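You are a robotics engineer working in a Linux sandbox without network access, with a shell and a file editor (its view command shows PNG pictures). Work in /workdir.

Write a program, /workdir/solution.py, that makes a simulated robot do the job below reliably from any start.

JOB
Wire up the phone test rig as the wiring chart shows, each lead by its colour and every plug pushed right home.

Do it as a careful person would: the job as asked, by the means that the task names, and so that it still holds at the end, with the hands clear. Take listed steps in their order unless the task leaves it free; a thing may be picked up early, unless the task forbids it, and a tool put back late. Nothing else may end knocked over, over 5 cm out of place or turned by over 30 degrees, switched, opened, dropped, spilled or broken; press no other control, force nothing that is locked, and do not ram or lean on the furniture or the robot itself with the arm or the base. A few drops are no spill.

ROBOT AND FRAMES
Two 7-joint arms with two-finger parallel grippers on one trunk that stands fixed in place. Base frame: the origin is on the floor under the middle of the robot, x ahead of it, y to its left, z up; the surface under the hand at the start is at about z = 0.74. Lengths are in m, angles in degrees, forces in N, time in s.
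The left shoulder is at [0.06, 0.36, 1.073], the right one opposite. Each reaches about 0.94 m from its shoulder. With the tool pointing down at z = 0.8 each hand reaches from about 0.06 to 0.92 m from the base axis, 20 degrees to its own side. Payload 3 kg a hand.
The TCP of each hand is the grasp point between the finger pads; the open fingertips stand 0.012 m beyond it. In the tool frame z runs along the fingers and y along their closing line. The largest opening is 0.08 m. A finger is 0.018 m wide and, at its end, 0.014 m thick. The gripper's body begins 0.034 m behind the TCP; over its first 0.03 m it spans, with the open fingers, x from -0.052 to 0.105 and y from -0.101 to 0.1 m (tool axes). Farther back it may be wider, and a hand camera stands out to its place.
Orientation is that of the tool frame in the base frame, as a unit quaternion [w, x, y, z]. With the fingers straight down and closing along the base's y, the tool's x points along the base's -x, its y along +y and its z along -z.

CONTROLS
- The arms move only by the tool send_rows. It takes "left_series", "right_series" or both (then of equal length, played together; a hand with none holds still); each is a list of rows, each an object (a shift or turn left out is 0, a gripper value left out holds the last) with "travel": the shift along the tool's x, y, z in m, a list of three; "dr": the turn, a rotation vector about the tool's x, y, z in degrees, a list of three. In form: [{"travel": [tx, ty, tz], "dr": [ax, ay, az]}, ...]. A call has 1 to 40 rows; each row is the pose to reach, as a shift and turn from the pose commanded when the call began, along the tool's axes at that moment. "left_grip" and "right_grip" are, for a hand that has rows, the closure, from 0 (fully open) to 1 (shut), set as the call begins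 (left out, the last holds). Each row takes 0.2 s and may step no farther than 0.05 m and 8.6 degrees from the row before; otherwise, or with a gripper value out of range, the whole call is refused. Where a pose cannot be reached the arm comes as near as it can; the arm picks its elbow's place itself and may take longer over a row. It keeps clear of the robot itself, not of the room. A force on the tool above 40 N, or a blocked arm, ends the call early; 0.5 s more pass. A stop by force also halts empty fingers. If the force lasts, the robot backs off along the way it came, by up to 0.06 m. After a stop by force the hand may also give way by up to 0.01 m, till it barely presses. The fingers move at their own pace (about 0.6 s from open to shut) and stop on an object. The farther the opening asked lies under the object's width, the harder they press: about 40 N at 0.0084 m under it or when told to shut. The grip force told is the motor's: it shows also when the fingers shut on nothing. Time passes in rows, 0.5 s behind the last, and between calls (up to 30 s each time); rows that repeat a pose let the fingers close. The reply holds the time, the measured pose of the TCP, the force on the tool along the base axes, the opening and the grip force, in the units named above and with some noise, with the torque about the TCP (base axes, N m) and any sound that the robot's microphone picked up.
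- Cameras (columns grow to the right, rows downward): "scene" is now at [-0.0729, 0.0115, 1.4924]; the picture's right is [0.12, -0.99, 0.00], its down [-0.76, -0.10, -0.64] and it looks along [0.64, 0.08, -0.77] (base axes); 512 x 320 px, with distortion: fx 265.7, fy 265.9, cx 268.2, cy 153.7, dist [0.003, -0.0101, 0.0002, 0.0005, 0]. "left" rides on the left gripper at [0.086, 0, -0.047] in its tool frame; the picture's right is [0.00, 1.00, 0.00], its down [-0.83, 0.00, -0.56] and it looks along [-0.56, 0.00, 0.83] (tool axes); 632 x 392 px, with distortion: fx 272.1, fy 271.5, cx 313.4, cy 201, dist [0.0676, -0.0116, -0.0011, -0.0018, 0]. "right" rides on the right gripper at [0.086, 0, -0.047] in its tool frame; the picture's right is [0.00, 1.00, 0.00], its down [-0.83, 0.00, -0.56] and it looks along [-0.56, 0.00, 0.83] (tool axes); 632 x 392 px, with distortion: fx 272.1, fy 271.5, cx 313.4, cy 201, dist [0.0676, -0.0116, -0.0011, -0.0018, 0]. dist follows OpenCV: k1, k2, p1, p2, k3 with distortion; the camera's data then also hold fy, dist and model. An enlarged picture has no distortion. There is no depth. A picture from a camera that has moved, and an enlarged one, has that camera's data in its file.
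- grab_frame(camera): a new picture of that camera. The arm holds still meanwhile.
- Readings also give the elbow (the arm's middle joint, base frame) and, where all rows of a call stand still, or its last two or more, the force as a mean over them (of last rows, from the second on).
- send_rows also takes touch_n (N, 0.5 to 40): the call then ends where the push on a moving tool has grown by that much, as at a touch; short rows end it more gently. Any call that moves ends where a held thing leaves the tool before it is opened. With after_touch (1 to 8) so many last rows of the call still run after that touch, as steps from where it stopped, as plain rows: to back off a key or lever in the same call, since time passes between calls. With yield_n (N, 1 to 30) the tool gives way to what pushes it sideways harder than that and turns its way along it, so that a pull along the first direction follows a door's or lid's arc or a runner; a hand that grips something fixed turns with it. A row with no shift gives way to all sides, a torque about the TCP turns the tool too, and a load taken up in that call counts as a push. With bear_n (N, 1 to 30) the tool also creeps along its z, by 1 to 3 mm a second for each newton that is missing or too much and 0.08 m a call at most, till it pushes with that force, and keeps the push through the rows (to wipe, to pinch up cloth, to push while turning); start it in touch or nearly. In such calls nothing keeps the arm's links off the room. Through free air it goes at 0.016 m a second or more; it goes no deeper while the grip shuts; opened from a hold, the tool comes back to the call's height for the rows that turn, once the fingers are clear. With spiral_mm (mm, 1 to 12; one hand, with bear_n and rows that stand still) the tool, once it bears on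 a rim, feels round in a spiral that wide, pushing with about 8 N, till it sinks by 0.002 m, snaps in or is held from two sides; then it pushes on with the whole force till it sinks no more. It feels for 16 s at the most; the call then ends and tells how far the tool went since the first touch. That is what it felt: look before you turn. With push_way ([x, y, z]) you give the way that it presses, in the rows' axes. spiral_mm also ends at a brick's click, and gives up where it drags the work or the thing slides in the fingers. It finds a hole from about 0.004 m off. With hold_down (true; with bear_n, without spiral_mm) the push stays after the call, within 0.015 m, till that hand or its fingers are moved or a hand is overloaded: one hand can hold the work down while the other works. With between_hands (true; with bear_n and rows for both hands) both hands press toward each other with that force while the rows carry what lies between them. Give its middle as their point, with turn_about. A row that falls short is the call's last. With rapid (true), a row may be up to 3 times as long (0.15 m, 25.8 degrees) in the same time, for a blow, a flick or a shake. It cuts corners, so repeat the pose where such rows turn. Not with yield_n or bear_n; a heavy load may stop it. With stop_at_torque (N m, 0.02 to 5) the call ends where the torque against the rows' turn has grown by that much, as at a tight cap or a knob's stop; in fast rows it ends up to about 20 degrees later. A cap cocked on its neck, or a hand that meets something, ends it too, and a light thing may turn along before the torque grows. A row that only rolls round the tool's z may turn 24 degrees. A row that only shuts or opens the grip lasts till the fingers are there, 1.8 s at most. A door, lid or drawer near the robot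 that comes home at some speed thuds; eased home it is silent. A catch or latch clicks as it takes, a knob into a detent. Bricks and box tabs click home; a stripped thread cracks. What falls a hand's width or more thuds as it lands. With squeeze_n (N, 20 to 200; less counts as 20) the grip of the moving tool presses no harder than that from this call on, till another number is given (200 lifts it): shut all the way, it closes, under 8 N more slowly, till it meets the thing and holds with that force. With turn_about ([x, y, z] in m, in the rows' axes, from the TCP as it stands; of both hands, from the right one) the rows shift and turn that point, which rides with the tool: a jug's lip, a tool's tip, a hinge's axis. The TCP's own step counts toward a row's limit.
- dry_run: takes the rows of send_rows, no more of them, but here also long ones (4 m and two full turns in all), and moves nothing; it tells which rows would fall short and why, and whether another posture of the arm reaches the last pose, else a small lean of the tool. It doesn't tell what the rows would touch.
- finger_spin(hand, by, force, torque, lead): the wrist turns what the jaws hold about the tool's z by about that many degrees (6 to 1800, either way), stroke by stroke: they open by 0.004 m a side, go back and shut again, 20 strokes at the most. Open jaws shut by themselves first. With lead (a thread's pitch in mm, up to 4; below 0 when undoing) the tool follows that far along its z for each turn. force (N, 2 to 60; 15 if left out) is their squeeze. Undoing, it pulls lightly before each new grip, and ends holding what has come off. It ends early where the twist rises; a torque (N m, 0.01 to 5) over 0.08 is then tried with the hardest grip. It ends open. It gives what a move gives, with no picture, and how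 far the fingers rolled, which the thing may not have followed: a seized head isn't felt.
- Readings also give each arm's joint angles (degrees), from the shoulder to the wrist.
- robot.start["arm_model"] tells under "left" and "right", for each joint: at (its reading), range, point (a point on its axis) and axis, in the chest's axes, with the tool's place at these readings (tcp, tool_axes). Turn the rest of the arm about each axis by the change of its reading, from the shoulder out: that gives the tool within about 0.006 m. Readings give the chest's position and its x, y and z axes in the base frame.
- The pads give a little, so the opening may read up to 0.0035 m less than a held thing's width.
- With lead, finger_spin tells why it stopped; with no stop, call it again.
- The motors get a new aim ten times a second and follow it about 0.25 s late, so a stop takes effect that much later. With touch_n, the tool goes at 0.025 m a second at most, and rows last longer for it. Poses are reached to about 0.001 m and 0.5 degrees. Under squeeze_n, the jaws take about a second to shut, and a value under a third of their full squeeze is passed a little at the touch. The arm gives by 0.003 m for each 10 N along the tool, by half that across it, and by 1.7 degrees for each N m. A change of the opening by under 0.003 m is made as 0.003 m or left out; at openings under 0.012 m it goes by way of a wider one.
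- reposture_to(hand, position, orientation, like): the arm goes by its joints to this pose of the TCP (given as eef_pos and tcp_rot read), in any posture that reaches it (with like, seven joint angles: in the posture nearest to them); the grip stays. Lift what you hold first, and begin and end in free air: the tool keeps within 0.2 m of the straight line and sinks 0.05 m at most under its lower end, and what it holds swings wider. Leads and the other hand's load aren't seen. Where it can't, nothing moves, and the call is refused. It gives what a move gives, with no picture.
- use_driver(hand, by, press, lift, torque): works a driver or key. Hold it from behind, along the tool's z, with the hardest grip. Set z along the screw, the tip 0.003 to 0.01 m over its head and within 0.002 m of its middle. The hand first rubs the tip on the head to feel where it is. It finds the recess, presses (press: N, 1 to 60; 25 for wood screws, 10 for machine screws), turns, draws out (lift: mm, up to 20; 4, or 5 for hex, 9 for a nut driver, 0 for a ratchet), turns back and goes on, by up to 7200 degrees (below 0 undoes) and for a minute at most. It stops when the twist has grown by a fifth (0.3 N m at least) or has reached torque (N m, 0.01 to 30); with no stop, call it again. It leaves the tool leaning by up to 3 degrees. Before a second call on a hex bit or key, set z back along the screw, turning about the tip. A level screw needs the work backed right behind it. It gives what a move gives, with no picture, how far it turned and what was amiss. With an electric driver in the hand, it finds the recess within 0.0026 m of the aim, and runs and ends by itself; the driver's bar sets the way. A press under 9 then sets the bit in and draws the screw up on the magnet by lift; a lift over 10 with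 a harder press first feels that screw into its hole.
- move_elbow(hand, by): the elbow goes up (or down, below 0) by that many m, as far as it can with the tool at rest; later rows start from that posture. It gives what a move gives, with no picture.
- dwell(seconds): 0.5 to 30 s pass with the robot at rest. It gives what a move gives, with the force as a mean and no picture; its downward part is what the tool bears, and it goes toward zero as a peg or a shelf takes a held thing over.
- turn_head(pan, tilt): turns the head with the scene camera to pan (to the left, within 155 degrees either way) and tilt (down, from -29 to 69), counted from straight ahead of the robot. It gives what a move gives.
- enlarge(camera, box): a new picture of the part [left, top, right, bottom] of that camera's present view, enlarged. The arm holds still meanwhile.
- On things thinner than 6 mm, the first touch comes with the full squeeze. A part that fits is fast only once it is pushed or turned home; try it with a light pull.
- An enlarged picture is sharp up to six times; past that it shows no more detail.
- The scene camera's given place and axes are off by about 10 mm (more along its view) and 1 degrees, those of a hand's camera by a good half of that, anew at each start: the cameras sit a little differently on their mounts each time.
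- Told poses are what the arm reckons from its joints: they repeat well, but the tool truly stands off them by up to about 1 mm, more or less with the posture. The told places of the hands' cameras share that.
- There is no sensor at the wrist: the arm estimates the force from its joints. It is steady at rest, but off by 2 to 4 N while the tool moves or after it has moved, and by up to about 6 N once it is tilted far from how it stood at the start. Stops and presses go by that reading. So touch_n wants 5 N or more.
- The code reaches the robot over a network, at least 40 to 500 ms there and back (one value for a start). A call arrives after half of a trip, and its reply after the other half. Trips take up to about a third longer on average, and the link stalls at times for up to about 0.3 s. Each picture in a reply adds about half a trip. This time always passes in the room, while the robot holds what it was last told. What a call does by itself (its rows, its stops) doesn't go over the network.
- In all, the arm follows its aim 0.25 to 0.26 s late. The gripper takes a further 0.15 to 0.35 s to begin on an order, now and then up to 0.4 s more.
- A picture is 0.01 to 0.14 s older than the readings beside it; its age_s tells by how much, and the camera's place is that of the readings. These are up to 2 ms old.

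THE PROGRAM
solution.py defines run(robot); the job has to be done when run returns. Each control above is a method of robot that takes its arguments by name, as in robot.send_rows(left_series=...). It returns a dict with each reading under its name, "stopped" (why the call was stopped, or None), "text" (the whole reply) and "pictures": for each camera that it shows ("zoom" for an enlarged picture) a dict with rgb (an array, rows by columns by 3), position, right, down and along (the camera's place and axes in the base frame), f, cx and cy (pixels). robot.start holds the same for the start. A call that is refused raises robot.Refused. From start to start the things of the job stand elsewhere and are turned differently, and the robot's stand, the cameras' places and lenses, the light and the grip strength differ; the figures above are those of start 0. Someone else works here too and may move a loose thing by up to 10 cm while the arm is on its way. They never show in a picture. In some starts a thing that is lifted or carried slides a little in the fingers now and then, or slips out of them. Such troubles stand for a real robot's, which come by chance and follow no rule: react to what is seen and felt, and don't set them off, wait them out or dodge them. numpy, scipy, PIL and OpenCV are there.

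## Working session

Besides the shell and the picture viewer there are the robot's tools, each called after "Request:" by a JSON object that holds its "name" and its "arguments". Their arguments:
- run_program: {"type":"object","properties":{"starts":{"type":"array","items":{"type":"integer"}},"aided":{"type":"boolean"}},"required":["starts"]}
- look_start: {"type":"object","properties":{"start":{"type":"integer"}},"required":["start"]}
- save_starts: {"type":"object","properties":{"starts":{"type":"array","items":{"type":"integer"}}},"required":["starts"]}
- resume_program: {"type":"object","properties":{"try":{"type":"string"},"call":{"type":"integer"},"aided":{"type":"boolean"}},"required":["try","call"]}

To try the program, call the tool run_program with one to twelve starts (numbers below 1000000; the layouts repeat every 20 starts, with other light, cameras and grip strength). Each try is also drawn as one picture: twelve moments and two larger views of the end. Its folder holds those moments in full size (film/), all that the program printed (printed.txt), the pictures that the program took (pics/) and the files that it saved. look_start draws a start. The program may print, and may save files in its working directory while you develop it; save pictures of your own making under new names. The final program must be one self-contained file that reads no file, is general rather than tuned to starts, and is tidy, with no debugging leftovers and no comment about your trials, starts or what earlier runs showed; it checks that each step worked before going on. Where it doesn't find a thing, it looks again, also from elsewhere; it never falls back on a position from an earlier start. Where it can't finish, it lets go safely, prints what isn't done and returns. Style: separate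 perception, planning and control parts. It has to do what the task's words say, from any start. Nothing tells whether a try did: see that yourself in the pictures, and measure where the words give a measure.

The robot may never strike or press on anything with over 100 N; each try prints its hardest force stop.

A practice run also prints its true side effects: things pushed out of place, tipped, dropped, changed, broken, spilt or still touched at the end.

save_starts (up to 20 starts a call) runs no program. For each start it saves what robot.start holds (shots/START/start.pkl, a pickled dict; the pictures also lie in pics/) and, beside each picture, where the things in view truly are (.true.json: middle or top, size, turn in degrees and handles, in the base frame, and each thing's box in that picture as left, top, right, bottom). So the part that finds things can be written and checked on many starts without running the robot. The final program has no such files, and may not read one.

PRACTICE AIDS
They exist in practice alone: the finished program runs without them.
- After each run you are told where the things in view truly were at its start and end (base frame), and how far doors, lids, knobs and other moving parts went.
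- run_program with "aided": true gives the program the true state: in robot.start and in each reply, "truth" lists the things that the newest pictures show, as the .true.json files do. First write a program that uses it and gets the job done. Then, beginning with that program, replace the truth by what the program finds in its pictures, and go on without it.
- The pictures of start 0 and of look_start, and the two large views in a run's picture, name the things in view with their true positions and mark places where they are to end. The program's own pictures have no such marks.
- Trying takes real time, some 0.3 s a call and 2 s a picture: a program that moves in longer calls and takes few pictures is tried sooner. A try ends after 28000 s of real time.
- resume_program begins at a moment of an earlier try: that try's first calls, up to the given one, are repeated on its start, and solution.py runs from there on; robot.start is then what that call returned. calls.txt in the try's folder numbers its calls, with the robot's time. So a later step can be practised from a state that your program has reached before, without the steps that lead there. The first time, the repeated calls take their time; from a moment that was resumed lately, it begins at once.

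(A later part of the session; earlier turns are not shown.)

```bash
cd /workdir && cat src/40_plan.py
```

```text
# ======================================================================
# Planning: the order of the plugs
# ======================================================================

def curve(*handles):
    """Points of the Bézier curve with these handles, seen from above."""
    part, points = np.linspace(0, 1, 40)[:, None], [np.asarray(handle)[None, :2] for handle in handles]
    while len(points) > 1:
        points = [a + part * (b - a) for a, b in zip(points, points[1:])]
    return points[0]


def hindrance(cable, plug):
    """From 0 to 1, how much a cable along these points is in the way of taking the plug.

    Near the sockets, where it starts, it hangs high enough to be swept aside.
    """
    def distance(ahead):
        return np.linalg.norm(cable - (plug.front + ahead * heading(plug.yaw))[:2], axis=1).min()

    nearness = max(0.0, 1 - distance(-0.017) / 0.032, 1 - distance(0.005) / 0.015)
    return nearness * np.interp(cable[0, 0] - plug.front[0], (0.04, 0.08), (0.5, 1.0))


def order_costs(sockets, mates, loose, plugged, hand, too_early):
    """For each socket, how much cables will hinder the rest of the job if its plug is the next one.

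    `too_early` tells for each socket what it costs to serve it before each other one.
    """
    count = len(sockets)
    by_leg, by_arch = np.zeros((2, count, count))
    for k, mate in enumerate(mates):
        boot, mate_boot = sockets[[k, mate]] - 0.037 * EX
        bow = (0.235 - 0.4 * abs(boot[1] - mate_boot[1])) * EX
        for n, other in loose.items():
            by_arch[k, n] = hindrance(curve(boot, boot - bow, mate_boot - bow, mate_boot), other) / 2
        if k not in loose:
            continue
        leg = curve(boot, boot - 0.07 * EX, loose[k].front - 0.175 * heading(loose[k].yaw))
        for n, other in loose.items():
            by_leg[k, n] = hindrance(leg, other)
        if mate in loose:
            # One end must neither be carried across the other, which twists the lead, nor drag it far.
            middle = middle_of(loose[mate])
            beside = np.sign(mate - k) * (leg[abs(leg[:, 0] - middle[0]).argmin(), 1] - middle[1])
            drag = np.linalg.norm((boot - loose[mate].front)[:2]) - 0.15
            by_leg[k, mate] = max(by_leg[k, mate], np.clip(1 - beside / 0.03, 0, 2)) + 3 * max(drag, 0)

    bits = 1 << np.arange(count)
    done = (np.arange(1 << count)[:, None] & bits) > 0
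    costs = np.where(done, np.inf, (done & ~done[:, mates]) @ by_leg + (done & done[:, mates]) @ by_arch + ~done @ too_early.T)
    hands = np.array([socket.hand == hand for socket in SOCKETS], int)
    change = 0.12 * (hands != np.arange(2)[:, None])
    rest, now = np.zeros((1 << count, 2)), sum(1 << k for k in plugged)
    for state in range((1 << count) - 2, now, -1):
        rest[state] = (costs[state] + rest[state | bits, hands] + change).min(1)
    return costs[now] + rest[now | bits, hands] + change[1]


# ======================================================================
# Planning: grasps and paths
# ======================================================================

CARRY_Z = TABLE_Z + 0.068
FREE_Z = TABLE_Z + 0.22
HOVER = 0.045
NEAREST_X = 0.42
CAMERA_PLACE = np.array([0.086, 0.0, -0.047])
CAMERA_AXES = np.array([[0, 1, 0], [-0.828, 0, -0.5607], [-0.5607, 0, 0.828]]).T

# The gripper without its fingers: its body, the block on its front, and the camera.
HAND_POINTS = np.vstack([
    box_points((-0.018, -0.102, -0.034), (0.018, 0.102, -0.045), 0.009),
    box_points((-0.022, -0.102, -0.045), (0.022, 0.102, -0.105), 0.015),
    box_points((-0.052, -0.020, -0.043), (-0.027, 0.020, -0.081), 0.01),
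    [(x, y, -0.043) for x in np.arange(-0.052, -0.027, 0.002) for y in (-0.02, 0.0, 0.02)],
    [(x, y, z) for x, z in ((0.096, -0.049), (0.108, -0.069), (0.075, -0.060)) for y in (-0.013, 0.0, 0.013)],
])

# Ways to hold a plug: the tool's lean, and how far behind the plug's front it is.
HOLDS = ((16, 0.018), (20, 0.020), (24, 0.021), (28, 0.024))
SECOND_HOLDS = ((18, 0.018), (28, 0.021), (35, 0.0225))

# Ways to hold a cable: the tool's lean, and its turn against the cable.
CABLE_HOLDS = ((0, 0), (12, 0), (12, 20), (12, -20), (12, 35), (12, -35), (0, 55), (0, -55), (0, 180))

# A plug meets its socket's catch about this far from home.
CATCH = 0.0047

# Cables above this height can be swept aside by fingers that pass over the plugs on the table.
SWEPT_Z = TABLE_Z + 0.016

# What counts against a grasp: each mm² of other leads under the fingers, that the plug is only moved aside,
# that the like has been tried, and that a hanging cable can't be swept out of the way.
CLUTTER_COST, SHIFT_COST, RETRY_COST, SNAG_COST = 2, 50, 45, 200

# `reach` is how far the plug's front lies from the tool; `width` is that of what is grasped.
# Where cables hang in the way, the shut fingers come down aside by `entry` and sweep in from there.
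# The lead is lifted off along `draw`; `blockers` are the colours of the leads that lie under the fingers.
Grasp = namedtuple("Grasp", "pose yaw lean reach width opening entry draw blockers cost")

# A grasp, the posture to set out from, and the way along which the lead is moved aside unless it is plugged in.
Step = namedtuple("Step", "grasp posture way")


def camera_pose(place, rotation):
    """The tool's pose that puts its camera at `place`."""
    return Pose(place - rotation @ CAMERA_PLACE, rotation)


def looking_at(point, rotation, distance):
    return camera_pose(point - distance * rotation @ CAMERA_AXES[:, 2], rotation)


def at_height(pose, height):
    return pose.shifted((height - pose.position[2]) * EZ)


def lowest_height(lean):
    """The tool's height at which its fingertips touch the table."""
    return TABLE_Z + 0.0112 * heading(lean)[0] + 0.009 * abs(heading(lean)[1])


def hold_for(kind, lean, reach, height):
    return Hold(attitude(0, lean).T @ [reach, 0, TABLE_Z + SHAPES[kind].height / 2 - height], lean)


def seated_pose(place, hold):
    """The tool's pose with the held plug right home."""
    rotation = attitude(0, hold.lean)
    return Pose(place - rotation @ hold.front, rotation)


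class Obstacles:
    """Upright boxes that the gripper has to keep off, each as its lowest and its highest corner."""

    def __init__(self, boxes):
        self.boxes = list(boxes)
        self.low, self.high = np.array(self.boxes).transpose(1, 0, 2)

    def clearance(self, pose, opening):
        fingers = [box_points(*box, 0.009) for box in finger_boxes(opening)]
        points = pose.place(np.vstack([HAND_POINTS, *fingers]))[:, None]
        outside = np.maximum(self.low - points, points - self.high)
        return (np.linalg.norm(np.maximum(outside, 0), axis=-1) + np.minimum(outside.max(-1), 0)).min()

    def route(self, start, goal, opening, lowest=0.0):
        """Poses that lead to the goal, no lower than `lowest` in between, and over what is in the way."""
        least = min(0.012, self.clearance(start, opening), self.clearance(goal, opening)) - 0.001
        for rise in np.arange(0, 0.16, 0.02):
            height = max(lowest, min(start.position[2], goal.position[2])) + rise
            ends = [at_height(pose, max(height, pose.position[2])) for pose in (start, goal)]
            if all(self.clearance(pose, opening) > least for pose in ends[0].path_to(ends[1:], 0.01, 4.0)):
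                break
        return [*(end for end, pose in zip(ends, (start, goal)) if end.position[2] > pose.position[2] + 0.001), goal]

    def lets_push(self, place, hold, kind, short=0.0):
        """Whether the hand stays clear of the rig with the held plug home, or that much short of it."""
        place = np.array([self.low[0, 0] - short, place[1], TABLE_Z + SOCKET_HEIGHT])
        return self.clearance(seated_pose(place, hold), SHAPES[kind].width) > 0.0024

    def second_hold(self, place, kind):
        """How to grip a plug that already sticks in its socket."""
        holds = [Hold(attitude(0, lean).T @ [reach, 0, -0.0085], lean) for lean, reach in SECOND_HOLDS]
        return next((hold for hold in holds if self.lets_push(place, hold, kind)), holds[-1])


def device_boxes(sockets):
    face, middle = sockets[:, 0].mean(), sockets[:, 1].mean() - np.mean([socket.offset for socket in SOCKETS])
    return [((face, middle + right, 0), (face + 0.25, middle + left, TABLE_Z + height)) for right, left, height in DEVICES]


def plugged_box(place, kind, margin=0.0):
    shape = SHAPES[kind]
    half = np.array([0, shape.width / 2 + margin, shape.height / 2 + margin])
    return place - half - (shape.length + BOOT_LENGTH + margin) * EX, place + half


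def standing_box(low, high, top):
    return (low[0], low[1], 0), (high[0], high[1], top)


def printer_boxes(low, high):
    """Round a label printer whose dark side shows between these corners, and round the label that overhangs its front."""
    inner, outer = low[1] - 0.003, max(high[1], low[1] + 0.13)
    return [standing_box((low[0] - 0.003, inner), (low[0] + 0.12, outer), TABLE_Z + 0.085),
            standing_box((low[0] - 0.042, inner + 0.018), (low[0], outer), TABLE_Z + 0.085)]


def lifting(grasp):
    """The poses by which a lead is lifted off the table, and drawn out from under other cables."""
    return [grasp.pose.shifted(0.006 * EZ), grasp.pose.shifted(0.014 * EZ + grasp.draw)]


class Planner:
    """Plans what one hand does next, from its map of the table."""

    # Where the fingers may come down beside a grasp, the nearest first.
    ENTRIES = np.vstack([np.zeros(3), *(far * heading(np.arange(0, 360, 15.0)) for far in np.arange(0.004, 0.05, 0.004))])

    def __init__(self, table, devices, obstacles, posture_for, plugged, tried):
        self.table, self.devices, self.obstacles, self.posture_for = table, devices, obstacles, posture_for
        self.tried, self.anchored = tried, {plug.colour for plug in plugged}
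        self.hanging, self.lying = np.zeros((0, 3)), dict(table.shares)
        # Where the cables of plugged leads run, and where those that are plugged in at both ends.
        self.cables, self.loops = np.zeros((2, *table.seen.shape), np.float32)
        for plug in plugged:
            cable = table.hanging_cable(plug)
            self.hanging = np.vstack([self.hanging, cable[cable[:, 2] > SWEPT_Z]])
            self.lying[plug.colour] = self.lying[plug.colour] * ~table.behind(cable[cable[:, 2] > SWEPT_Z], 0.009)
            band = table.behind(table.trace_cable(plug, 0.6 * CABLE_LENGTH), 0.007)
            self.cables[band] = 1
            if sum(other.colour == plug.colour for other in plugged) == 2:
                self.loops[band] = 1

    def _patch(self, layer, middle, yaw, half_length, half_width):
        """Which square millimetres of an oblong on the table show a colour."""
        rows, columns = round(half_length * 1000), round(half_width * 1000)
        points = grid(middle, 0.001 * heading(yaw), 0.001 * heading(yaw + 90), rows, columns)
        return self.table.read(layer, points) > 0.6

    def _clutter(self, middle, yaw, opening, own):
        """For each colour, how much of cables and other plugs, in mm², lies where the fingers come down and close.

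        Close to what is grasped, black is taken for its shadow unless a plugged lead's cable runs there.
        """
        oblong, areas = (middle, yaw, 0.009, opening / 2 + 0.013), {}
        cables = self._patch(self.cables, *oblong)
        aside = abs(np.arange(cables.shape[1]) - cables.shape[1] // 2) * 0.001 - (opening - 0.009) / 2
        for colour, layer in self.lying.items():
            counts = aside > 0.004 if colour == own else (aside > 0.007) | cables | (colour != "black")
            areas[colour] = (self._patch(layer, *oblong) & counts).sum()
        return areas

    def _snags(self, middles, yaw, lean, opening):
        """Whether fingers that come down at these places meet a hanging cable, or get it between them."""
        offsets = (self.hanging - np.asarray(middles)[..., None, :] * [1, 1, 0] - TABLE_Z * EZ) @ turn(np.radians(yaw) * EZ)
        ahead, aside, height = np.moveaxis(offsets, -1, 0)
        rearmost = -0.014 - height * np.tan(np.radians(lean))
        return ((abs(aside) < opening / 2 + 0.0185) & (ahead < 0.014) & (ahead > rearmost)).any(-1)

    def _entry(self, point, pose, yaw, lean):
        """The nearest place beside a grasp where the shut fingers can come down between the hanging cables, or None."""
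        for entry in self.ENTRIES[~self._snags(point + self.ENTRIES, yaw, lean, 0.0)][:30]:
            if all(self.obstacles.clearance(pose.shifted(part * entry + 0.011 * EZ), 0.0) > 0.005 for part in (1.0, 0.5)):
                return entry
        return None

    def _is_pinned(self, plug):
        """Whether the cable of a plugged lead crosses the plug's front or tip."""
        shape = SHAPES[plug.kind]
        middle = plug.front + (shape.tip / 2 - 0.003) * heading(plug.yaw)
        aside = (shape.width / 2 + 0.005) * heading(plug.yaw + 90)
        strips = [(middle + way * aside, plug.yaw, shape.tip / 2 + 0.008, 0.002) for way in (1, -1)]
        return any(all(self._patch(self.table.shares[colour], *strip).sum() > 5 for strip in strips)
                   for colour in self.anchored)

    def _grasp(self, plug, point, along, twist, lean, reach, width, height, cost):
        """The grasp with the fingertips at a point of the lead that runs `along` there, or None where it isn't free.

        The hand may come turned against the lead, which then turns along as the fingers close.
        """
        yaw, skew = wrap(along + twist), wrap(2 * twist) / 2
        opening = (width + 0.016 * abs(heading(skew)[1])) / heading(skew)[0] + 0.009
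        ahead = 0.01 * heading(lean)[1]
        pose = Pose(np.r_[(point - ahead * heading(yaw))[:2], height], attitude(yaw, lean))
        if self.obstacles.clearance(pose, opening) < 0.005:
            return None
        entry, snags = None, self._snags(point, yaw, lean, opening)
        if snags:
            entry = self._entry(point, pose, yaw, lean)
            cost += SNAG_COST if entry is None else 5 + 400 * np.linalg.norm(entry)
        draw = -(0.026 if snags or not plug.score or self._is_pinned(plug) else 0.008) * heading(along + skew)
        clutter = self._clutter(point, yaw, opening, plug.colour)
        blockers = {colour for colour, area in clutter.items() if area > 20}
        cost += CLUTTER_COST * max(clutter.values()) + 0.8 * abs(skew) + 0.15 * max(abs(yaw) - 45, 0)
        cost += 500 * max(NEAREST_X - pose.position[0], 0)
        return Grasp(pose, yaw, lean, reach + ahead * np.sign(heading(twist)[0]), width, opening, entry, draw, blockers, cost)

    def _body_grasps(self, plug, holds, twists):
        grasps = []
        for lean, reach in holds:
            back = reach - 0.01 * heading(lean)[1]
            grasps += [self._grasp(plug, plug.front - back * heading(plug.yaw), plug.yaw, twist, lean, back,
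                                   SHAPES[plug.kind].width, lowest_height(lean) + 0.0012, 0.3 * abs(lean)) for twist in twists]
        return [grasp for grasp in grasps if grasp and plug.score]

    def _cable_grasps(self, plug):
        cable, grasps = self.table.trace_cable(plug), []
        for n in range(2, len(cable) - 2, 2):
            along, reach = yaw_of(cable[n - 2] - cable[n + 2]), SHAPES[plug.kind].length + BOOT_LENGTH + TRACE_STEP * n
            grasps += [self._grasp(plug, cable[n], along, twist, lean, reach, CABLE_WIDTH,
                                   lowest_height(lean) + 0.0005, 22 + 4 * n + 0.3 * lean) for lean, twist in CABLE_HOLDS]
        return [grasp for grasp in grasps if grasp]

    def _direct_grasps(self, plug, place):
        """Grasps with which the plug can be pushed home at `place`."""
        holds = [(lean, reach) for lean, reach in HOLDS
                 if self.devices.lets_push(place, hold_for(plug.kind, lean, reach, lowest_height(lean) + 0.0012), plug.kind)]
        return self._body_grasps(plug, holds or HOLDS[-1:], (0, 10, -10, 20, -20))

    def blockers(self, plug, place):
        """The colours of the leads that are in the way of the best grasp for plugging the plug in."""
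        grasps = self._direct_grasps(plug, place)
        return min(grasps, key=lambda grasp: grasp.cost).blockers if grasps else set()

    def _step(self, grasp, goals, way=None):
        posture = self.posture_for([grasp.pose.shifted(2 * HOVER * EZ), grasp.pose, *lifting(grasp), *goals])
        return None if posture is None else Step(grasp, posture, way)

    def _plug_step(self, grasp, plug, place):
        seat = seated_pose(place, hold_for(plug.kind, grasp.lean, grasp.reach, grasp.pose.position[2]))
        return self._step(grasp, [at_height(grasp.pose, CARRY_Z), seat.shifted(-0.03 * EX), seat, seat.shifted(0.07 * EZ)])

    def _free_room(self, plug):
        """For each cell of the map, how far the nearest thing is, but for this end of a lead."""
        body = plug.front - np.arange(-0.012, 0.04, 0.004)[:, None] * heading(plug.yaw)
        busy = self.table.busy & ~self.table.behind(np.vstack([body, self.table.trace_cable(plug)]), 0.02)
        return ndimage.distance_transform_edt(~busy & self.table.seen) * self.table.STEP

    def _crosses_loop(self, start, ends):
        """Whether the straight ways to these ends cross a lead that is plugged in at both ends, and so can't give way."""
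        return self.table.read(self.loops, start + np.linspace(0, 1, 41)[:, None, None] * (ends - start)).max(0) > 0.5

    def _shift_step(self, grasp, plug, place, free, mate, mate_side):
        """How to lay the plug down in a free spot near its socket with this grasp, or None.

        Held far down its cable, the plug can only be pulled, and then points to where it came from.
        """
        facing = 0 if grasp.draw @ heading(grasp.yaw) < 0 else 180
        by_cable, trails = grasp.width == CABLE_WIDTH, grasp.reach > 0.065
        spots = grid(np.r_[place[0] - 0.125, plug.front[1:]], 0.01 * EX, 0.01 * EY, 8, 18).reshape(-1, 3)
        moves, yaws = np.linalg.norm(spots - plug.front, axis=1), trails * yaw_of((plug.front - spots).T)
        ends = spots - grasp.reach * heading(yaws)
        room = np.min([self.table.read(free, spots - 0.018 * heading(yaws)), self.table.read(free, ends) + 0.005,
                       2 * self.table.read(free, spots + 0.005 * heading(yaws))], 0)
        cost = 0.5 * (moves + np.linalg.norm(spots - place, axis=1)) - 10 * np.minimum(room, 0.03)
        cost += 0.2 * self._snags(ends, 0, grasp.lean, grasp.width) + 10 * np.maximum(NEAREST_X - ends[:, 0], 0)
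        cost += 0.01 * np.maximum(abs(yaws) - 40, 0) + trails * (moves < 0.04)
        cost += 0.25 * self._crosses_loop(grasp.pose.position, ends)
        if mate is not None:
            cost += 0.1 * (mate_side * (mate.front[1] - spots[:, 1]) < 0.02)
            cost += 10 * np.maximum(np.linalg.norm(spots - mate.front, axis=1) - 0.2, 0)
            if plug.colour in self.anchored:
                cost += 100 * np.maximum(np.linalg.norm(ends - mate.front, axis=1) + grasp.reach - CABLE_LENGTH - 0.04, 0)
        height = TABLE_Z + 0.04 if by_cable else CARRY_Z - 0.012
        for n in np.argsort(cost)[:300]:
            end = Pose(np.r_[ends[n, :2], grasp.pose.position[2] + 0.002], attitude(yaws[n] + facing, grasp.lean))
            turning = at_height(end, height).shifted(0.02 * by_cable * heading(yaws[n]))
            again = Pose(np.r_[(spots[n] - 0.02 * heading(yaws[n]))[:2], TABLE_Z + 0.015], attitude(yaws[n], 20))
            if all(self.obstacles.clearance(pose, 0.03) > 0.01 for pose in (again, end, turning)):
                way = [*self.obstacles.route(lifting(grasp)[-1], turning, grasp.width, height), end]
                return self._step(grasp, way, way)
        return None

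    def next_step(self, plug, place, mate, mate_side):
        """The cheapest way to plug the plug in at `place`, or to move it to where it lies handier, or None.

        `mate` is the lead's other plug, if it is known; its socket lies to the left for a `mate_side` of 1.
        """
        shifts = self._cable_grasps(plug) + self._body_grasps(plug, ((0, 0.017), (12, 0.021)), (0, 15, -15, 30, -30))
        shifts += self._body_grasps(plug, ((0, 0.015),), (45, -45, 60, -60, 180))
        if abs(plug.yaw) > 90:
            shifts += self._body_grasps(plug, ((0, 0.014), (12, 0.014), (24, 0.016)), (180, 165, -165, 150, -150, 135, -135))
        options = [(grasp, False) for grasp in self._direct_grasps(plug, place)] + [(grasp, True) for grasp in shifts]

        def cost(option):
            grasp, shifted = option
            alike = sum(np.linalg.norm(step.grasp.pose.position - grasp.pose.position) < 0.011
                        for step in self.tried if (step.way is not None) == shifted)
            return grasp.cost + SHIFT_COST * shifted + RETRY_COST * alike

        free = self._free_room(plug)
        for grasp, shifted in sorted(options, key=cost)[:60]:
            step = (self._shift_step(grasp, plug, place, free, mate, mate_side) if shifted
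                    else self._plug_step(grasp, plug, place))
            if step:
                return step
        return None
```

```bash
cd /workdir && sed -n 1,330p src/50_control.py
```

```text
# ======================================================================
# Control: one arm
# ======================================================================

class Mishap(Exception):
    """A step didn't work; the job goes on from a new look."""


class Arm:
    """Moves one hand to poses in the room, and takes its camera's pictures."""

    def __init__(self, robot, side):
        self.robot, self.side, self.reading = robot, side, robot.start
        self.kinematics = Kinematics(robot.start, side)
        self.aim = self.pose
        self.mount = self.sockets = None
        self.sounds = []

    @property
    def pose(self):
        w, x, y, z = self.reading[self.side + "_tcp_rot"]
        return Pose(np.array(self.reading[self.side + "_eef_pos"]), Rotation.from_quat([x, y, z, w]).as_matrix())

    @property
    def joints(self):
        return np.array(self.reading[self.side + "_joint angles"])

    @property
    def force(self):
        return np.array(self.reading[self.side + "_contact_force"])

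    @property
    def opening(self):
        return self.reading[self.side + "_finger_gap"]

    def play(self, poses, opening=None, **options):
        """Sends the poses as rows; returns why the arm was stopped, if it was."""
        for first in range(0, len(poses), 40):
            part = poses[first:first + 40]
            call = {self.side + "_series": [{"travel": self.aim.local(pose.position).tolist(),
                                             "dr": self.aim.turn_to(pose).tolist()} for pose in part]}
            if opening is not None:
                call[self.side + "_grip"] = float(np.clip(1 - opening / 0.08, 0, 1))
            try:
                self.reading = self.robot.send_rows(**call, **options)
            except self.robot.Refused as refusal:
                return str(refusal)
            self.aim = part[-1]
            self.sounds += [sound for sound in ("pop", "snap") if sound in str(self.reading.get("heard"))]
            if self.reading["stopped"]:
                self.aim = self.pose
                return self.reading["stopped"]
        return None

    def follow(self, path, opening=None, near=0.0, **options):
        """Goes along the path, and checks that the hand got to its end, or that `near` to it where it was stopped."""
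        stopped = self.play(path, opening, **options)
        off = np.linalg.norm(self.pose.position - path[-1].position)
        if off > (near if stopped else 0.012) or np.linalg.norm(self.pose.turn_to(path[-1])) > 4:
            DEBUG("short", at=self.pose.position, goal=path[-1].position, turn=self.pose.turn_to(path[-1]), joints=self.joints, f=self.force)
            raise Mishap(f"the {self.side} hand {'was stopped' if stopped else 'fell short'}")

    def move(self, *goals, opening=None, step=0.045, rest=1):
        self.follow(self.aim.path_to(goals, step) + rest * [goals[-1]], opening)

    def carry(self, *goals, near=0.0):
        """Moves slowly, and stops where a cable holds the hand back."""
        self.follow(self.aim.path_to(goals, 0.02, 6.0) + [goals[-1]], near=near, touch_n=12)

    def lower(self, goal, opening=None):
        """Comes down on the goal, the last of the way slowly. A cable under the fingers may hold them up a little."""
        high, low = (at_height(goal, min(goal.position[2] + above, self.aim.position[2])) for above in (0.016, 0.002))
        path = self.aim.path_to([high], 0.02) + high.path_to([low], 0.004) + low.path_to([goal], 0.0008)
        self.follow(path + [goal], opening, 0.008, touch_n=12)
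        if self.pose.position[2] > goal.position[2] + 0.0015:
            self.move(self.pose)

    def climb(self):
        """Rises out of the cables' reach. Where one has caught on a finger, goes its way till it slips off."""
        for _ in range(8):
            if self.aim.position[2] > FREE_Z - 0.02:
                return
            idle, low = self.force, at_height(self.aim, max(self.aim.position[2], TABLE_Z + 0.13))
            if not self.play(self.aim.path_to([low, at_height(Pose(low.position, attitude()), FREE_Z)], 0.02, 6.0), touch_n=12):
                return
            pull = unit((self.force - idle) * [1, 1, 0])
            DEBUG("hooked", at=self.pose.position, f=self.force - idle)
            slack = at_height(self.aim, max(self.aim.position[2] - 0.05, TABLE_Z + 0.125))
            self.play(self.aim.path_to([slack, slack.shifted(0.05 * pull)], 0.02), 0.05, touch_n=12)
        raise Mishap(f"a cable holds the {self.side} hand")

    def settle(self):
        """With nothing pressing on the hand, takes its measured pose for the commanded one where the two have parted."""
        if np.linalg.norm(self.pose.position - self.aim.position) > 0.001 or np.linalg.norm(self.pose.turn_to(self.aim)) > 0.5:
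            self.aim = self.pose

    def set_fingers(self, opening):
        self.play(3 * [self.aim], opening)

    def take_posture(self, joints):
        """High above the table, swings the arm to these joint angles."""
        if abs(joints - self.joints).max() < 3:
            return
        goal = self.kinematics.forward(joints)[0]
        x, y, z, w = Rotation.from_matrix(goal.rotation).as_quat()
        try:
            self.reading = self.robot.reposture_to(hand=self.side, position=goal.position.tolist(),
                                                   orientation=[w, x, y, z], like=joints.tolist())
        except self.robot.Refused as refusal:
            print(f"The {self.side} arm keeps its posture: {refusal}")
        self.aim = self.pose

    def posture_for(self, goals):
        return self.kinematics.best_posture(self.joints, goals)

    def reaches(self, goal):
        joints, _ = self.kinematics.follow(self.joints, self.pose.path_to([goal]))
        return self.kinematics.follow(joints, [goal])[1] > 10

    def look(self, point=None, zoom=1.0):
        """A view from the hand's camera, enlarged round the point if there is one."""
        if point is None:
            return View(self.robot.grab_frame(camera=self.side)["pictures"][self.side], self.mount)
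        right, down, along = (self.pose.rotation @ CAMERA_AXES).T
        told = {**self.robot.start["pictures"][self.side],
                "position": self.pose.place(CAMERA_PLACE), "right": right, "down": down, "along": along}
        box = View(told, self.mount).box_round(point, zoom)
        return View(self.robot.enlarge(camera=self.side, box=box)["pictures"]["zoom"], self.mount)

    def fingers(self, margin):
        return [self.pose.place(box_points(*box)) for box in finger_boxes(self.opening, margin)]


# ======================================================================
# Control: one plug
# ======================================================================

# Where to feel for the socket's mouth, to the left of and above the aim.
PROBES = 0.001 * np.array([[0, 0, 0], [0, 0, 1.4], [0, 0, -1.4], [0, 1.2, 0], [0, -1.2, 0], [0, 0, 2.8]])


class Handling:
    """Takes one end of a lead with one hand, and plugs it in or moves it aside."""

    def __init__(self, arm, k, colour, devices, obstacles, neighbours):
        self.arm, self.socket, self.place, self.colour = arm, SOCKETS[k], arm.sockets[k], colour
        self.kind, self.shape = self.socket.kind, SHAPES[self.socket.kind]
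        self.devices, self.obstacles = devices, obstacles
        self.room = min([abs(other.offset - self.socket.offset) - SHAPES[other.kind].width / 2 for other in neighbours] + [1.0])
        self.idle_force, self.earlier_sounds = arm.force, len(arm.sounds)
        # Only a long tip holds its plug in the socket before it has passed the catch.
        self.sticks = self.shape.tip > CATCH + 0.003

    def loose_fit(self, play):
        """The opening that leaves the plug in its socket this much play, as far as its neighbours allow."""
        return float(np.clip(2 * (self.room - 0.015), self.shape.width + 0.0025, self.shape.width + play))

    def route(self, goal, lowest=0.0, opening=0.0):
        return self.obstacles.route(self.arm.aim, goal, max(self.arm.opening, opening), lowest)

    def hover_over(self, pose, opening):
        self.arm.move(*self.route(pose.shifted(HOVER * EZ), pose.position[2] + 2 * HOVER, opening), opening=opening)
        self.arm.settle()

    def aim_anew(self, plug, grasp):
        """The plug as the hand's camera shows it now, and the grasp moved along where it shows clearly."""
        seen = refit_plug(self.arm.look(middle_of(plug), 3), plug)
        shift, ahead = middle_of(seen) - middle_of(plug), heading(plug.yaw)
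        DEBUG("hover", d=shift * 1000, yaw=seen.yaw - plug.yaw, q=seen.score)
        if seen.score < 0.5:
            return plug._replace(score=seen.score), grasp
        shift -= 0.7 * (shift @ ahead) * ahead
        return plug._replace(front=plug.front + shift, score=seen.score), grasp._replace(pose=grasp.pose.shifted(shift))

    def sweep_in(self, grasp):
        """Slides the shut fingers in just above the plug and opens them there, which pushes hanging cables aside."""
        above = grasp.pose.shifted((self.shape.height + 0.0025) * EZ)
        self.arm.move(at_height(above, self.arm.aim.position[2]).shifted(grasp.entry), rest=0)
        self.arm.lower(above.shifted(grasp.entry))
        self.arm.carry(at_height(above, self.arm.aim.position[2]))
        self.arm.set_fingers(grasp.opening)

    def take(self, plug, grasp):
        """Grasps the lead, if it still lies there. Returns the grasp as it was made."""
        arm, by_body, sweeps = self.arm, grasp.width > CABLE_WIDTH, grasp.entry is not None
        self.hover_over(grasp.pose, 0.0 if sweeps else grasp.opening)
        if by_body:
            plug, grasp = self.aim_anew(plug, grasp)
            if plug.score < 0.35:
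                raise Mishap(f"the {self.colour} plug is no longer where it was")
        if sweeps:
            self.sweep_in(grasp)
            if by_body:
                plug, grasp = self.aim_anew(plug, grasp)
        arm.lower(grasp.pose, grasp.opening)
        arm.set_fingers(0.0)
        miss = arm.pose.position - grasp.pose.position
        DEBUG("gripped", gap=arm.opening, force=arm.force, err=miss * 1000)
        least, most = (grasp.width - 0.0028, grasp.width + 0.0005) if by_body else (0.0005, 0.012)
        if not least < arm.opening < most:
            arm.set_fingers(grasp.opening)
            raise Mishap(f"the fingers didn't close on the {self.colour} lead alone")
        return grasp._replace(pose=grasp.pose.shifted(miss), reach=grasp.reach - miss @ heading(grasp.yaw))

    def holds_plug(self):
        return self.arm.opening > self.shape.width - 0.0035

    def check_held(self):
        if not self.holds_plug():
            raise Mishap(f"the {self.colour} plug slipped out of the fingers")

    def lay_down(self, grasp):
        """Puts the lead back where it was taken."""
        way = self.route(grasp.pose.shifted(0.025 * EZ), self.arm.aim.position[2])
        self.arm.carry(*way, grasp.pose.shifted(0.003 * EZ), near=0.012)
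        self.arm.set_fingers(grasp.opening)

    def shift(self, plug, step):
        """Moves the lead aside along the step's way."""
        grasp = self.take(plug, step.grasp)
        try:
            self.arm.carry(*lifting(grasp), *step.way, near=0.012)
        except Mishap:
            self.lay_down(grasp)
            raise
        self.arm.set_fingers(grasp.opening)

    def sight(self, hold, lowest):
        """Holds the plug a little under the socket's line, where one picture shows both. Returns both as seen."""
        arm, below = self.arm, 0.008 if hold.lean > 22 else 0.005
        arm.carry(*self.route(seated_pose(self.place, hold).shifted([-self.shape.tip - 0.018, 0, -below]), lowest))
        arm.settle()
        self.check_held()
        view = arm.look(held_frame(arm.pose, hold).place([-0.012, 0, 0.001]), 3.5)
        hold = measure_hold(view, arm.pose, self.colour, self.kind, hold)
        if hold is None or not self.devices.lets_push(self.place, hold, self.kind, CATCH + 0.004):
            raise Mishap(f"the {self.colour} plug sits badly in the fingers")
        view.hide(*arm.fingers(0.0008), held_frame(arm.pose, hold).place(body_points(self.shape) * [1, 1.1, 1.1]))
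        place = find_socket(view, self.place, self.kind, 0.003, whole=False)
        return self.place if place is None else place, hold

    def snapped(self):
        return self.arm.sounds[self.earlier_sounds:][-1:] == ["snap"]

    def probe(self, seat):
        """Feeds the tip forward till it is held up. Returns how far from home that was."""
        arm, tip = self.arm, self.shape.tip
        arm.move(seat.shifted(-(tip + 0.003) * EX), step=0.005)
        self.check_held()
        arm.aim, self.idle_force = arm.pose, arm.force
        for short in np.r_[np.arange(tip - 0.004, 0.003, -0.003), 0.0015]:
            stopped = arm.play(arm.aim.path_to([seat.shifted(-short * EX)], 0.0015))
            out, push = seat.position[0] - arm.pose.position[0], self.idle_force[0] - arm.force[0]
            DEBUG("probe", at=(arm.pose.position - seat.position) * 1000, push=push, heard=arm.reading.get("heard"))
            if self.snapped() or stopped or (push > 7 and out > (tip + CATCH) / 2):
                break
        return 0.0 if self.snapped() else out

    def mouths(self, seat, probes):
        """Feels for the socket's mouth round the aim. Yields the seated pose whenever the tip may be in it."""
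        arm, tip, outs = self.arm, self.shape.tip, []
        arm.move(seat.shifted(-(tip + 0.008) * EX), step=0.006, rest=0)
        for offset in probes:
            outs.append(self.probe(seat.shifted(offset)))
            if outs[-1] < (tip + CATCH) / 2 or not self.sticks:
                yield seat.shifted(offset)
            arm.move(seat.shifted(offset - (tip + 0.003) * EX), step=0.004, rest=0)
        if self.sticks and min(outs) < np.median(outs) - 0.0012:
            seat = seat.shifted(probes[np.argmin(outs)])
            self.probe(seat)
            yield seat

    def press(self, seat, most, enough=lambda: False):
        """Pushes ever harder, up to that force or a little past the seat, and keeps the hand on the socket's line."""
        arm = self.arm
        for _ in range(10):
            miss, force = arm.pose.position - seat.position, arm.force - self.idle_force
            if enough() or -force[0] > most or miss[0] > 0.0025:
                return
            ahead = np.clip((most + 3 + force[0]) / 3000, 0.001, 0.0027)
            aside = np.clip(0.00015 * force[1:] - 0.6 * miss[1:] + [0, 0.1 * ahead], -0.0012, 0.0012)
            if arm.play(arm.aim.path_to([arm.aim.shifted([ahead, *aside])], 0.0015)):
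                return
            DEBUG("push", at=(arm.pose.position - seat.position) * 1000, push=self.idle_force[0] - arm.force[0], f=arm.force - self.idle_force, heard=arm.reading.get("heard"))

    def push(self, seat, most):
        """Pushes till the plug snaps in, which it does just before its stop, and then the rest of the way."""
        self.press(seat, most, self.snapped)
        if self.snapped():
            past, friction = self.arm.pose.position[0] - seat.position[0], self.idle_force[0] - self.arm.force[0]
            self.press(seat.shifted(past * EX), np.clip(friction + 6, 18, 27))

    def insert(self, hold):
        """Gets the held plug into its socket, home or at least to the catch. Returns the socket's place as seen."""
        for lowest, probes in ((CARRY_Z, PROBES[:1]), (0.0, PROBES)):
            place, hold = self.sight(hold, lowest)
            for seat in self.mouths(seated_pose(place, hold), probes):
                if self.devices.lets_push(place, hold, self.kind) or not self.sticks:
                    self.push(seat, 23 if self.sticks else 26)
                if self.snapped() or self.sticks:
                    return place
        raise Mishap(f"the {self.colour} plug didn't find the {self.socket.name} socket")

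    def loosen(self):
        """Stops pushing and opens the fingers a little."""
        self.arm.play([self.arm.pose.shifted(0.001 * EX)])
        self.arm.set_fingers(self.loose_fit(0.007))

    def press_home(self, place, out):
        """With a new grip, which lets the plug right itself in its socket, pushes it home."""
        arm, seat = self.arm, seated_pose(place, self.devices.second_hold(place, self.kind))
        arm.move(seat.shifted(-out * EX), step=0.006, rest=2)
        self.idle_force = arm.force
        arm.set_fingers(0.0)
        DEBUG("regrip", gap=arm.opening)
        self.check_held()
        self.push(seat, 30)
        self.loosen()
        return self.snapped()

    def plug_in(self, plug, step):
        """Takes the plug and pushes it into its socket. Returns whether it snapped in; the fingers are open then."""
        grasp = self.take(plug, step.grasp)
        hold = hold_for(self.kind, grasp.lean, grasp.reach, grasp.pose.position[2])
        try:
            self.arm.carry(*lifting(grasp))
            place = self.insert(hold)
        except Mishap:
```

```bash
cd /workdir && sed -n 331,700p src/50_control.py; cat devwrap.py; cat runs/027_start90/printed.txt
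```

```text
            if self.holds_plug():
                self.lay_down(grasp)
            raise
        self.loosen()
        return self.snapped() or self.press_home(place, CATCH) or self.press_home(place, CATCH / 2)

    def press_again(self, out):
        """Pushes home a plug that stands out of its socket by that much."""
        pose = seated_pose(self.place - out * EX, self.devices.second_hold(self.place, self.kind))
        self.hover_over(pose, self.loose_fit(0.012))
        self.arm.carry(pose, near=0.002)
        return self.press_home(self.place, out)

    def rise(self):
        self.arm.move(self.arm.aim.shifted([-0.002, 0, 0.012]), self.arm.aim.shifted([-0.004, 0, 0.03]), step=0.012, rest=0)


# ======================================================================
# Control: the job
# ======================================================================

# Where to look down on the table from, one after the other while a plug isn't found: to the left, and back.
VIEWPOINTS = ((0.0, 0.0), (0.11, 0.05), (-0.11, 0.05), (0.0, 0.09))
MOST_STEPS = 48


class Wiring:
    """Knows the rig and what is plugged in, and leads the hands through the job."""

    def __init__(self, robot):
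        self.robot = robot
        self.arms = {side: Arm(robot, side) for side in ("left", "right")}
        self.meter = self.colours = self.mates = None
        self.plugged, self.doubtful, self.tried = set(), set(), []
        self.too_early = np.zeros((len(SOCKETS), len(SOCKETS)))
        self.loose, self.protruding, self.bulky = {}, {}, {side: [] for side in self.arms}
        self.tries, self.pushes = np.zeros((2, len(SOCKETS)), int)
        self.misses = dict.fromkeys(self.arms, 0)

    # ---- moving about

    def devices(self, arm):
        return Obstacles(device_boxes(arm.sockets))

    def obstacles(self, arm, but=None):
        plugs = [plugged_box(arm.sockets[k], SOCKETS[k].kind) for k in self.in_sockets() - {but}]
        return Obstacles(device_boxes(arm.sockets) + self.bulky["left"] + self.bulky["right"]
                         + [standing_box(low, high, high[2]) for low, high in plugs])

    def in_sockets(self):
        return self.plugged | set(self.protruding)

    def fly(self, arm, goal, rest=1):
        """Goes to a pose high above the table, in another posture where the arm has wound itself up."""
        arm.climb()
        try:
            arm.move(goal, rest=rest)
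        except Mishap:
            if arm.pose.position[2] < FREE_Z - 0.05:
                raise
            arm.take_posture(arm.kinematics.plain_posture(goal))
            arm.move(goal, rest=rest)
        arm.settle()

    def park(self, arm):
        self.fly(arm, Pose(np.array([0.40, 0.5 if arm.side == "left" else -0.5, 1.05]), attitude()), rest=0)

    def look_down(self, arm, point=None):
        """Puts the hand's camera above the point, or above its half of the table."""
        if point is None:
            aside, back = VIEWPOINTS[self.misses[arm.side] % len(VIEWPOINTS)]
            point = self.meter + [-0.13 - back, (0.196 if arm.side == "left" else -0.149) + aside, 0]
        place = np.array([min(point[0], self.meter[0] - 0.08), point[1], TABLE_Z + 0.33])
        poses = [camera_pose(place, attitude(0, lean)) for lean in (-25, -15, -5)]
        self.fly(arm, next(filter(arm.reaches, poses), poses[-1]), rest=2)

    # ---- getting to know the rig

    def study_scene(self):
        """Finds the rig and reads the chart, with the head turned anew where that fails."""
        for look in ((), (0, 42), (15, 35), (-15, 35), (0, 30)):
            if look:
                self.robot.turn_head(pan=look[0], tilt=look[1])
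            view = View(self.robot.grab_frame(camera="scene")["pictures"]["scene"])
            self.meter = find_meter(view)
            if self.meter is not None:
                box = view.box_round(chart_place(self.meter), 2.8)
                self.colours = read_chart(View(self.robot.enlarge(camera="scene", box=box)["pictures"]["zoom"]), self.meter)
                if self.colours:
                    self.mates = [next(n for n, other in enumerate(self.colours) if other == colour and n != k)
                                  for k, colour in enumerate(self.colours)]
                    return
        raise Mishap("the rig or its chart wasn't found")

    def calibrate(self, arm):
        """Looks at the sockets from five sides, which tells where they are and how the hand's camera sits."""
        pictures = []
        for offset in (0.155, 0.10, 0.2):
            middle = self.meter + (offset if arm.side == "left" else -offset) * EY
            poses = [looking_at(middle + above * EZ, attitude(yaw, lean), distance) for yaw, lean, distance, above in
                     ((0, 0, 0.2, 0.01), (30, 15, 0.2, 0.01), (0, 32, 0.2, 0.03), (-30, 15, 0.2, 0.01), (0, 15, 0.25, 0.01))]
            self.look_down(arm)
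            posture = arm.posture_for(poses)
            if posture is not None:
                arm.take_posture(posture)
            for pose in poses:
                if not arm.play(arm.aim.path_to([pose]) + 3 * [pose], opening=0.08):
                    pictures.append(arm.look(middle, 1.5).picture)
                arm.settle()
            found = calibrate(pictures, self.meter)
            if found:
                arm.mount, arm.sockets = found
                self.meter = arm.sockets.mean(0) - np.mean([socket.offset for socket in SOCKETS]) * EY
                return
        raise Mishap(f"the {arm.side} hand didn't find the sockets")

    # ---- looking at the leads

    def sockets_of(self, arm):
        return [k for k, socket in enumerate(SOCKETS) if socket.hand == arm.side]

    def plug_of(self, arm, k):
        """The plug for this socket, in it or loose, or None where it isn't known."""
        if k in self.in_sockets():
            return Plug(self.colours[k], SOCKETS[k].kind, arm.sockets[k], 0.0, 1.0)
        return self.loose.get(k)

    def traced(self, arm, table, k):
        """The plug for this socket as found by following the cable from the lead's other plug, or None."""
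        mate = self.plug_of(arm, self.mates[k])
        return mate and table.far_end(mate, SOCKETS[k].kind)

    def table_view(self, arm):
        plugs = [box_points(*plugged_box(arm.sockets[k], SOCKETS[k].kind, 0.002)) for k in self.in_sockets()]
        return arm.look().hide(*arm.fingers(0.002), *plugs)

    def planner(self, arm, table):
        plugged = [self.plug_of(arm, k) for k in self.in_sockets()]
        return Planner(table, self.devices(arm), self.obstacles(arm), arm.posture_for, plugged, self.tried)

    def check_seats(self, arm, sockets):
        """Looks which of these sockets have their plugs home, and which need another push. A fine gap gets two at most."""
        outs = {k: measure_seat(arm.look(arm.sockets[k] - 0.015 * EX, 5), self.colours[k], SOCKETS[k].kind, arm.sockets[k])
                for k in sockets}
        proud = {k for k in out_of_line(outs) if self.pushes[k] < 2}
        for k, out in outs.items():
            self.plugged.discard(k)
            self.protruding.pop(k, None)
            if out is not None and out < 0.0015 and k not in proud:
                self.plugged.add(k)
                self.doubtful.discard(k)
            elif out is not None:
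                self.protruding[k] = out

    def find_ends(self, arm, table, sockets, closeups):
        """The loose plugs for these sockets of one lead, each made sure of in an enlarged picture."""
        colour, kinds, finds = self.colours[sockets[0]], [SOCKETS[k].kind for k in sockets], []
        guesses = distinct([plug for kind in dict.fromkeys(kinds) for plug in table.find_plugs(colour, kind)])
        for guess in guesses[:len(sockets) + 2]:
            closeups.append(arm.look(middle_of(guess), 4))
            fits = {kind: fit_as(closeups[-1], guess, kind) for kind in set(kinds)}
            best = max(fits.values(), key=lambda plug: plug.score)
            DEBUG("plug", colour=colour, q={kind: round(fit.score, 2) for kind, fit in fits.items()}, at=best.front[:2], yaw=best.yaw, coarse=guess.score)
            if best.score > 0.55 and not any(overlaps(best, find[0]) for find in finds):
                finds.append([fits[kind] for kind in kinds])
            if len(finds) == len(sockets):
                break
        return {sockets[n]: plug for n, plug in match_ends(finds, arm.sockets[sockets])}

    def note_order(self, arm, table):
        """Notes which plugs had better be taken before this hand's: those of a lead in the way, and those in a lead's loop."""
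        planner = self.planner(arm, table)
        self.too_early[self.sockets_of(arm)] = 0
        for k in set(self.sockets_of(arm)) & set(self.loose):
            blockers, ends = planner.blockers(self.loose[k], arm.sockets[k]), [self.loose[k], self.loose.get(self.mates[k])]
            for n, plug in self.loose.items():
                if plug.colour != self.colours[k] and all(ends) and table.encloses(ends, plug):
                    self.too_early[k, n] = 1.0
                elif n != k and plug.colour in blockers:
                    self.too_early[k, n] = 0.25

    def survey(self, arm):
        """Looks for the plugs of this hand's open sockets, and how they lie to each other."""
        self.look_down(arm)
        if any("pop" in other.sounds for other in self.arms.values()):
            self.doubtful |= self.plugged
        for other in self.arms.values():
            other.sounds.clear()
        self.check_seats(arm, [k for k in self.sockets_of(arm) if k in self.doubtful])
        view, closeups = self.table_view(arm), []
        table = TableMap(view, self.meter)
        if self.misses[arm.side] % len(VIEWPOINTS) == 0:
            self.bulky[arm.side] = [box for corners in table.bulky for box in printer_boxes(*corners)]
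        wanted = [k for k in self.sockets_of(arm) if k not in self.in_sockets()]
        self.loose = {k: plug for k, plug in self.loose.items() if k not in self.sockets_of(arm)}
        for colour in dict.fromkeys(self.colours[k] for k in wanted):
            self.loose.update(self.find_ends(arm, table, [k for k in wanted if self.colours[k] == colour], closeups))
        for k in wanted:
            plug = self.loose.get(k) or self.traced(arm, table, k)
            if plug:
                self.loose[k] = plug
        self.note_order(arm, TableMap(view, self.meter, closeups))
        DEBUG("survey", side=arm.side, loose=sorted(self.loose), early=[(int(a), int(b), float(self.too_early[a, b])) for a, b in np.argwhere(self.too_early)], bulky=[np.round([low[0] - self.meter[0], low[1], high[1]], 3) for low, high in self.bulky[arm.side]])

    def look_closely(self, arm, k):
        """From straight above: the socket's plug, with a score of 0 where only its cable shows clearly, and a planner."""
        plug = self.loose.pop(k)
        self.look_down(arm, middle_of(plug))
        closeup = arm.look(middle_of(plug) - 0.025 * heading(plug.yaw), 2.6)
        table, seen = TableMap(self.table_view(arm), self.meter, [closeup]), refit_plug(closeup, plug)
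        DEBUG("close", d=(seen.front - plug.front) * 1000, yaw=seen.yaw - plug.yaw, q=seen.score, was=plug.score)
        if seen.score < (0.5 if plug.score else 0.65):
            seen = self.traced(arm, table, k) or plug._replace(score=0.0)
            if np.linalg.norm(seen.front - plug.front) > 0.04 or len(table.trace_cable(seen)) < 10:
                raise Mishap(f"the {plug.colour} plug is no longer where it was")
        return seen, self.planner(arm, table)

    # ---- the whole job

    def ranking(self, arm):
        """The open sockets, the one that is best served next first."""
        costs = order_costs(arm.sockets, self.mates, self.loose, self.plugged, arm.side, self.too_early)
        costs += 0.3 * np.maximum(self.tries - 2, 0)
        costs += [-1.0 if k in self.protruding else 2.0 * (k not in self.loose) for k in range(len(SOCKETS))]
        DEBUG("costs", c=costs)
        return [int(k) for k in np.argsort(costs) if k not in self.plugged]

    def serve(self, arm, k):
        """One step towards getting this socket its plug."""
        self.tries[k] += 1
        neighbours = [SOCKETS[n] for n in self.in_sockets() - {k}]
        handling = Handling(arm, k, self.colours[k], self.devices(arm), self.obstacles(arm, k), neighbours)
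        if k in self.protruding:
            DEBUG("STEP", k=k, shift=None, again=1)
            self.pushes[k] += 1
            self.doubtful.add(k)
            home = handling.press_again(self.protruding.pop(k))
        elif k in self.loose:
            plug, planner = self.look_closely(arm, k)
            mate = self.mates[k]
            step = planner.next_step(plug, arm.sockets[k], self.plug_of(arm, mate), np.sign(k - mate))
            DEBUG("STEP", k=k, shift=step and step.way and step.way[-1].position, grasp=step and tuple(np.round([*step.grasp[1:6], step.grasp.cost], 3)), entry=step and step.grasp.entry, draw=step and np.linalg.norm(step.grasp.draw), bl=step and step.grasp.blockers, at=plug.front)
            if step is None:
                raise Mishap(f"the {self.colours[k]} lead can't be reached")
            arm.take_posture(step.posture)
            self.tried.append(step)
            if step.way:
                handling.shift(plug, step)
                return
            self.doubtful.add(k)
            home = handling.plug_in(plug, step)
        else:
            self.misses[arm.side] += 1
            raise Mishap(f"the plug for the {SOCKETS[k].name} socket wasn't found")
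        if home:
            self.plugged.add(k)
            self.doubtful.discard(k)
            self.misses[arm.side] = 0
        handling.rise()

    def let_go(self, arm):
        """After a mishap, stops pressing and lets go of what the fingers may hold."""
        arm.aim = arm.pose
        arm.set_fingers(max(arm.opening + 0.004, 0.016))

    def change_to(self, arm, side):
        if side != arm.side:
            self.park(arm)
        return self.arms[side]

    def run(self):
        for arm in self.arms.values():
            self.park(arm)
        self.study_scene()
        for side in ("right", "left"):
            arm = self.change_to(arm, side)
            self.calibrate(arm)
            self.survey(arm)
        for count in range(MOST_STEPS):
            try:
                if len(self.plugged) == len(SOCKETS):
                    for side in sorted(self.arms, key=lambda side: side != arm.side):
                        arm = self.change_to(arm, side)
                        self.look_down(arm)
                        self.check_seats(arm, self.sockets_of(arm))
                    if len(self.plugged) == len(SOCKETS):
                        break
                if count:
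                    self.survey(arm)
                wanted = self.ranking(arm)
                if wanted and SOCKETS[wanted[0]].hand != arm.side:
                    arm = self.change_to(arm, SOCKETS[wanted[0]].hand)
                    self.survey(arm)
                    wanted = [k for k in self.ranking(arm) if k in self.sockets_of(arm)]
                if wanted:
                    self.serve(arm, wanted[0])
            except Mishap as mishap:
                print(f"Going on from a new look: {mishap}.")
                DEBUG("MISHAP", what=str(mishap))
                self.let_go(arm)
        self.park(arm)


def run(robot):
    wiring = Wiring(robot)
    try:
        wiring.run()
    except Mishap as mishap:
        print(f"Stopped: {mishap}.")
    missing = [socket.name for k, socket in enumerate(SOCKETS) if k not in wiring.plugged]
    print(f"Not plugged in: {', '.join(missing)}." if missing else "All twelve plugs are home.")


# ---- development only
import pickle as _pk, traceback as _tb, time as _time
np.set_printoptions(precision=4,suppress=True,linewidth=250)
_OUT=open('out.txt','w'); _LOG=[]; _ST={'t':0,'n':0}
def _fmt(v):
    if isinstance(v,(float,np.floating)): return f'{v:.4g}'
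    if isinstance(v,np.ndarray): return str(np.round(v,4 if abs(v).max()<1.2 else 1))
    return str(v).replace('np.float64','').replace('array','').replace('\n','')
def DEBUG(tag,**k):
    print(f"{_ST['t']:.0f}s c{_ST['n']} p{len(_LOG)-1} {tag}",*[f'{a}={_fmt(b)}' for a,b in k.items()],file=_OUT,flush=True)
class _Rec:
    def __init__(s,r): s._r=r; s.start=r.start; s.Refused=r.Refused
    def __getattr__(s,name):
        def call(**k):
            import sys
            r=getattr(s._r,name)(**k); _ST['n']+=1; _ST['t']=r.get('time',_ST['t'])
            if name in('grab_frame','enlarge'):
                f=sys._getframe(1); loc={}
                if f.f_code.co_name=='look':
                    arm=f.f_locals['self']; loc={'ins':sorted(f.f_back.f_locals['self'].in_sockets()) if hasattr(f.f_back.f_locals.get('self'),'in_sockets') else None,'mount':arm.mount,'pose':tuple(arm.pose),'gap':arm.opening,'sockets':arm.sockets,'joints':arm.joints,'bulky':getattr(f.f_back.f_locals.get('self'),'bulky',None)}; f=f.f_back
                for a in('hold','plug','guess','k','kind'):
                    if a in f.f_locals and isinstance(f.f_locals[a],(tuple,int,str,np.integer)): v=f.f_locals[a]; loc[a]=tuple(v) if isinstance(v,tuple) else v
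                p=dict(r['pictures']['zoom' if name=='enlarge' else k['camera']]); p['rgb']=cv2.imencode('.png',p['rgb'])[1]
                _LOG.append(dict(cam=k['camera'],tag=f.f_code.co_name,pic=p,truth=r.get('truth'),t=_ST['t'],**loc))
            elif r.get('stopped') or r.get('heard'): DEBUG('  >>',stopped=r.get('stopped'),heard=r.get('heard'))
            return r
        return call
_run=run
def run(robot):
    try: _run(_Rec(robot))
    except Exception: print(_tb.format_exc()[-600:]); _tb.print_exc(file=_OUT)
    finally:
        DEBUG('finished',cpu=_time.process_time()); [_pk.dump(_LOG[i:i+70],open(f'log{i//70}.pkl','wb')) for i in range(0,len(_LOG),70)]
Going on from a new look: the fingers didn't close on the green lead alone.
Going on from a new look: the yellow plug slipped out of the fingers.
Going on from a new look: the fingers didn't close on the green lead alone.
Going on from a new look: the right hand was stopped.
Going on from a new look: the fingers didn't close on the green lead alone.
Going on from a new look: the fingers didn't close on the green lead alone.
Going on from a new look: the white plug didn't find the red phone socket.
Going on from a new look: the green plug didn't find the speaker AUX socket.
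Going on from a new look: the fingers didn't close on the white lead alone.
Going on from a new look: the white plug is no longer where it was.
Going on from a new look: the green plug didn't find the speaker AUX socket.
Going on from a new look: the green plug slipped out of the fingers.
Going on from a new look: the fingers didn't close on the white lead alone.
Going on from a new look: the green plug sits badly in the fingers.
Going on from a new look: the white plug didn't find the red phone socket.
Going on from a new look: the fingers didn't close on the white lead alone.
Going on from a new look: the green plug sits badly in the fingers.
Going on from a new look: the white plug didn't find the red phone socket.
Going on from a new look: the white plug sits badly in the fingers.
Going on from a new look: the green plug slipped out of the fingers.
Not plugged in: red phone, speaker AUX.
```

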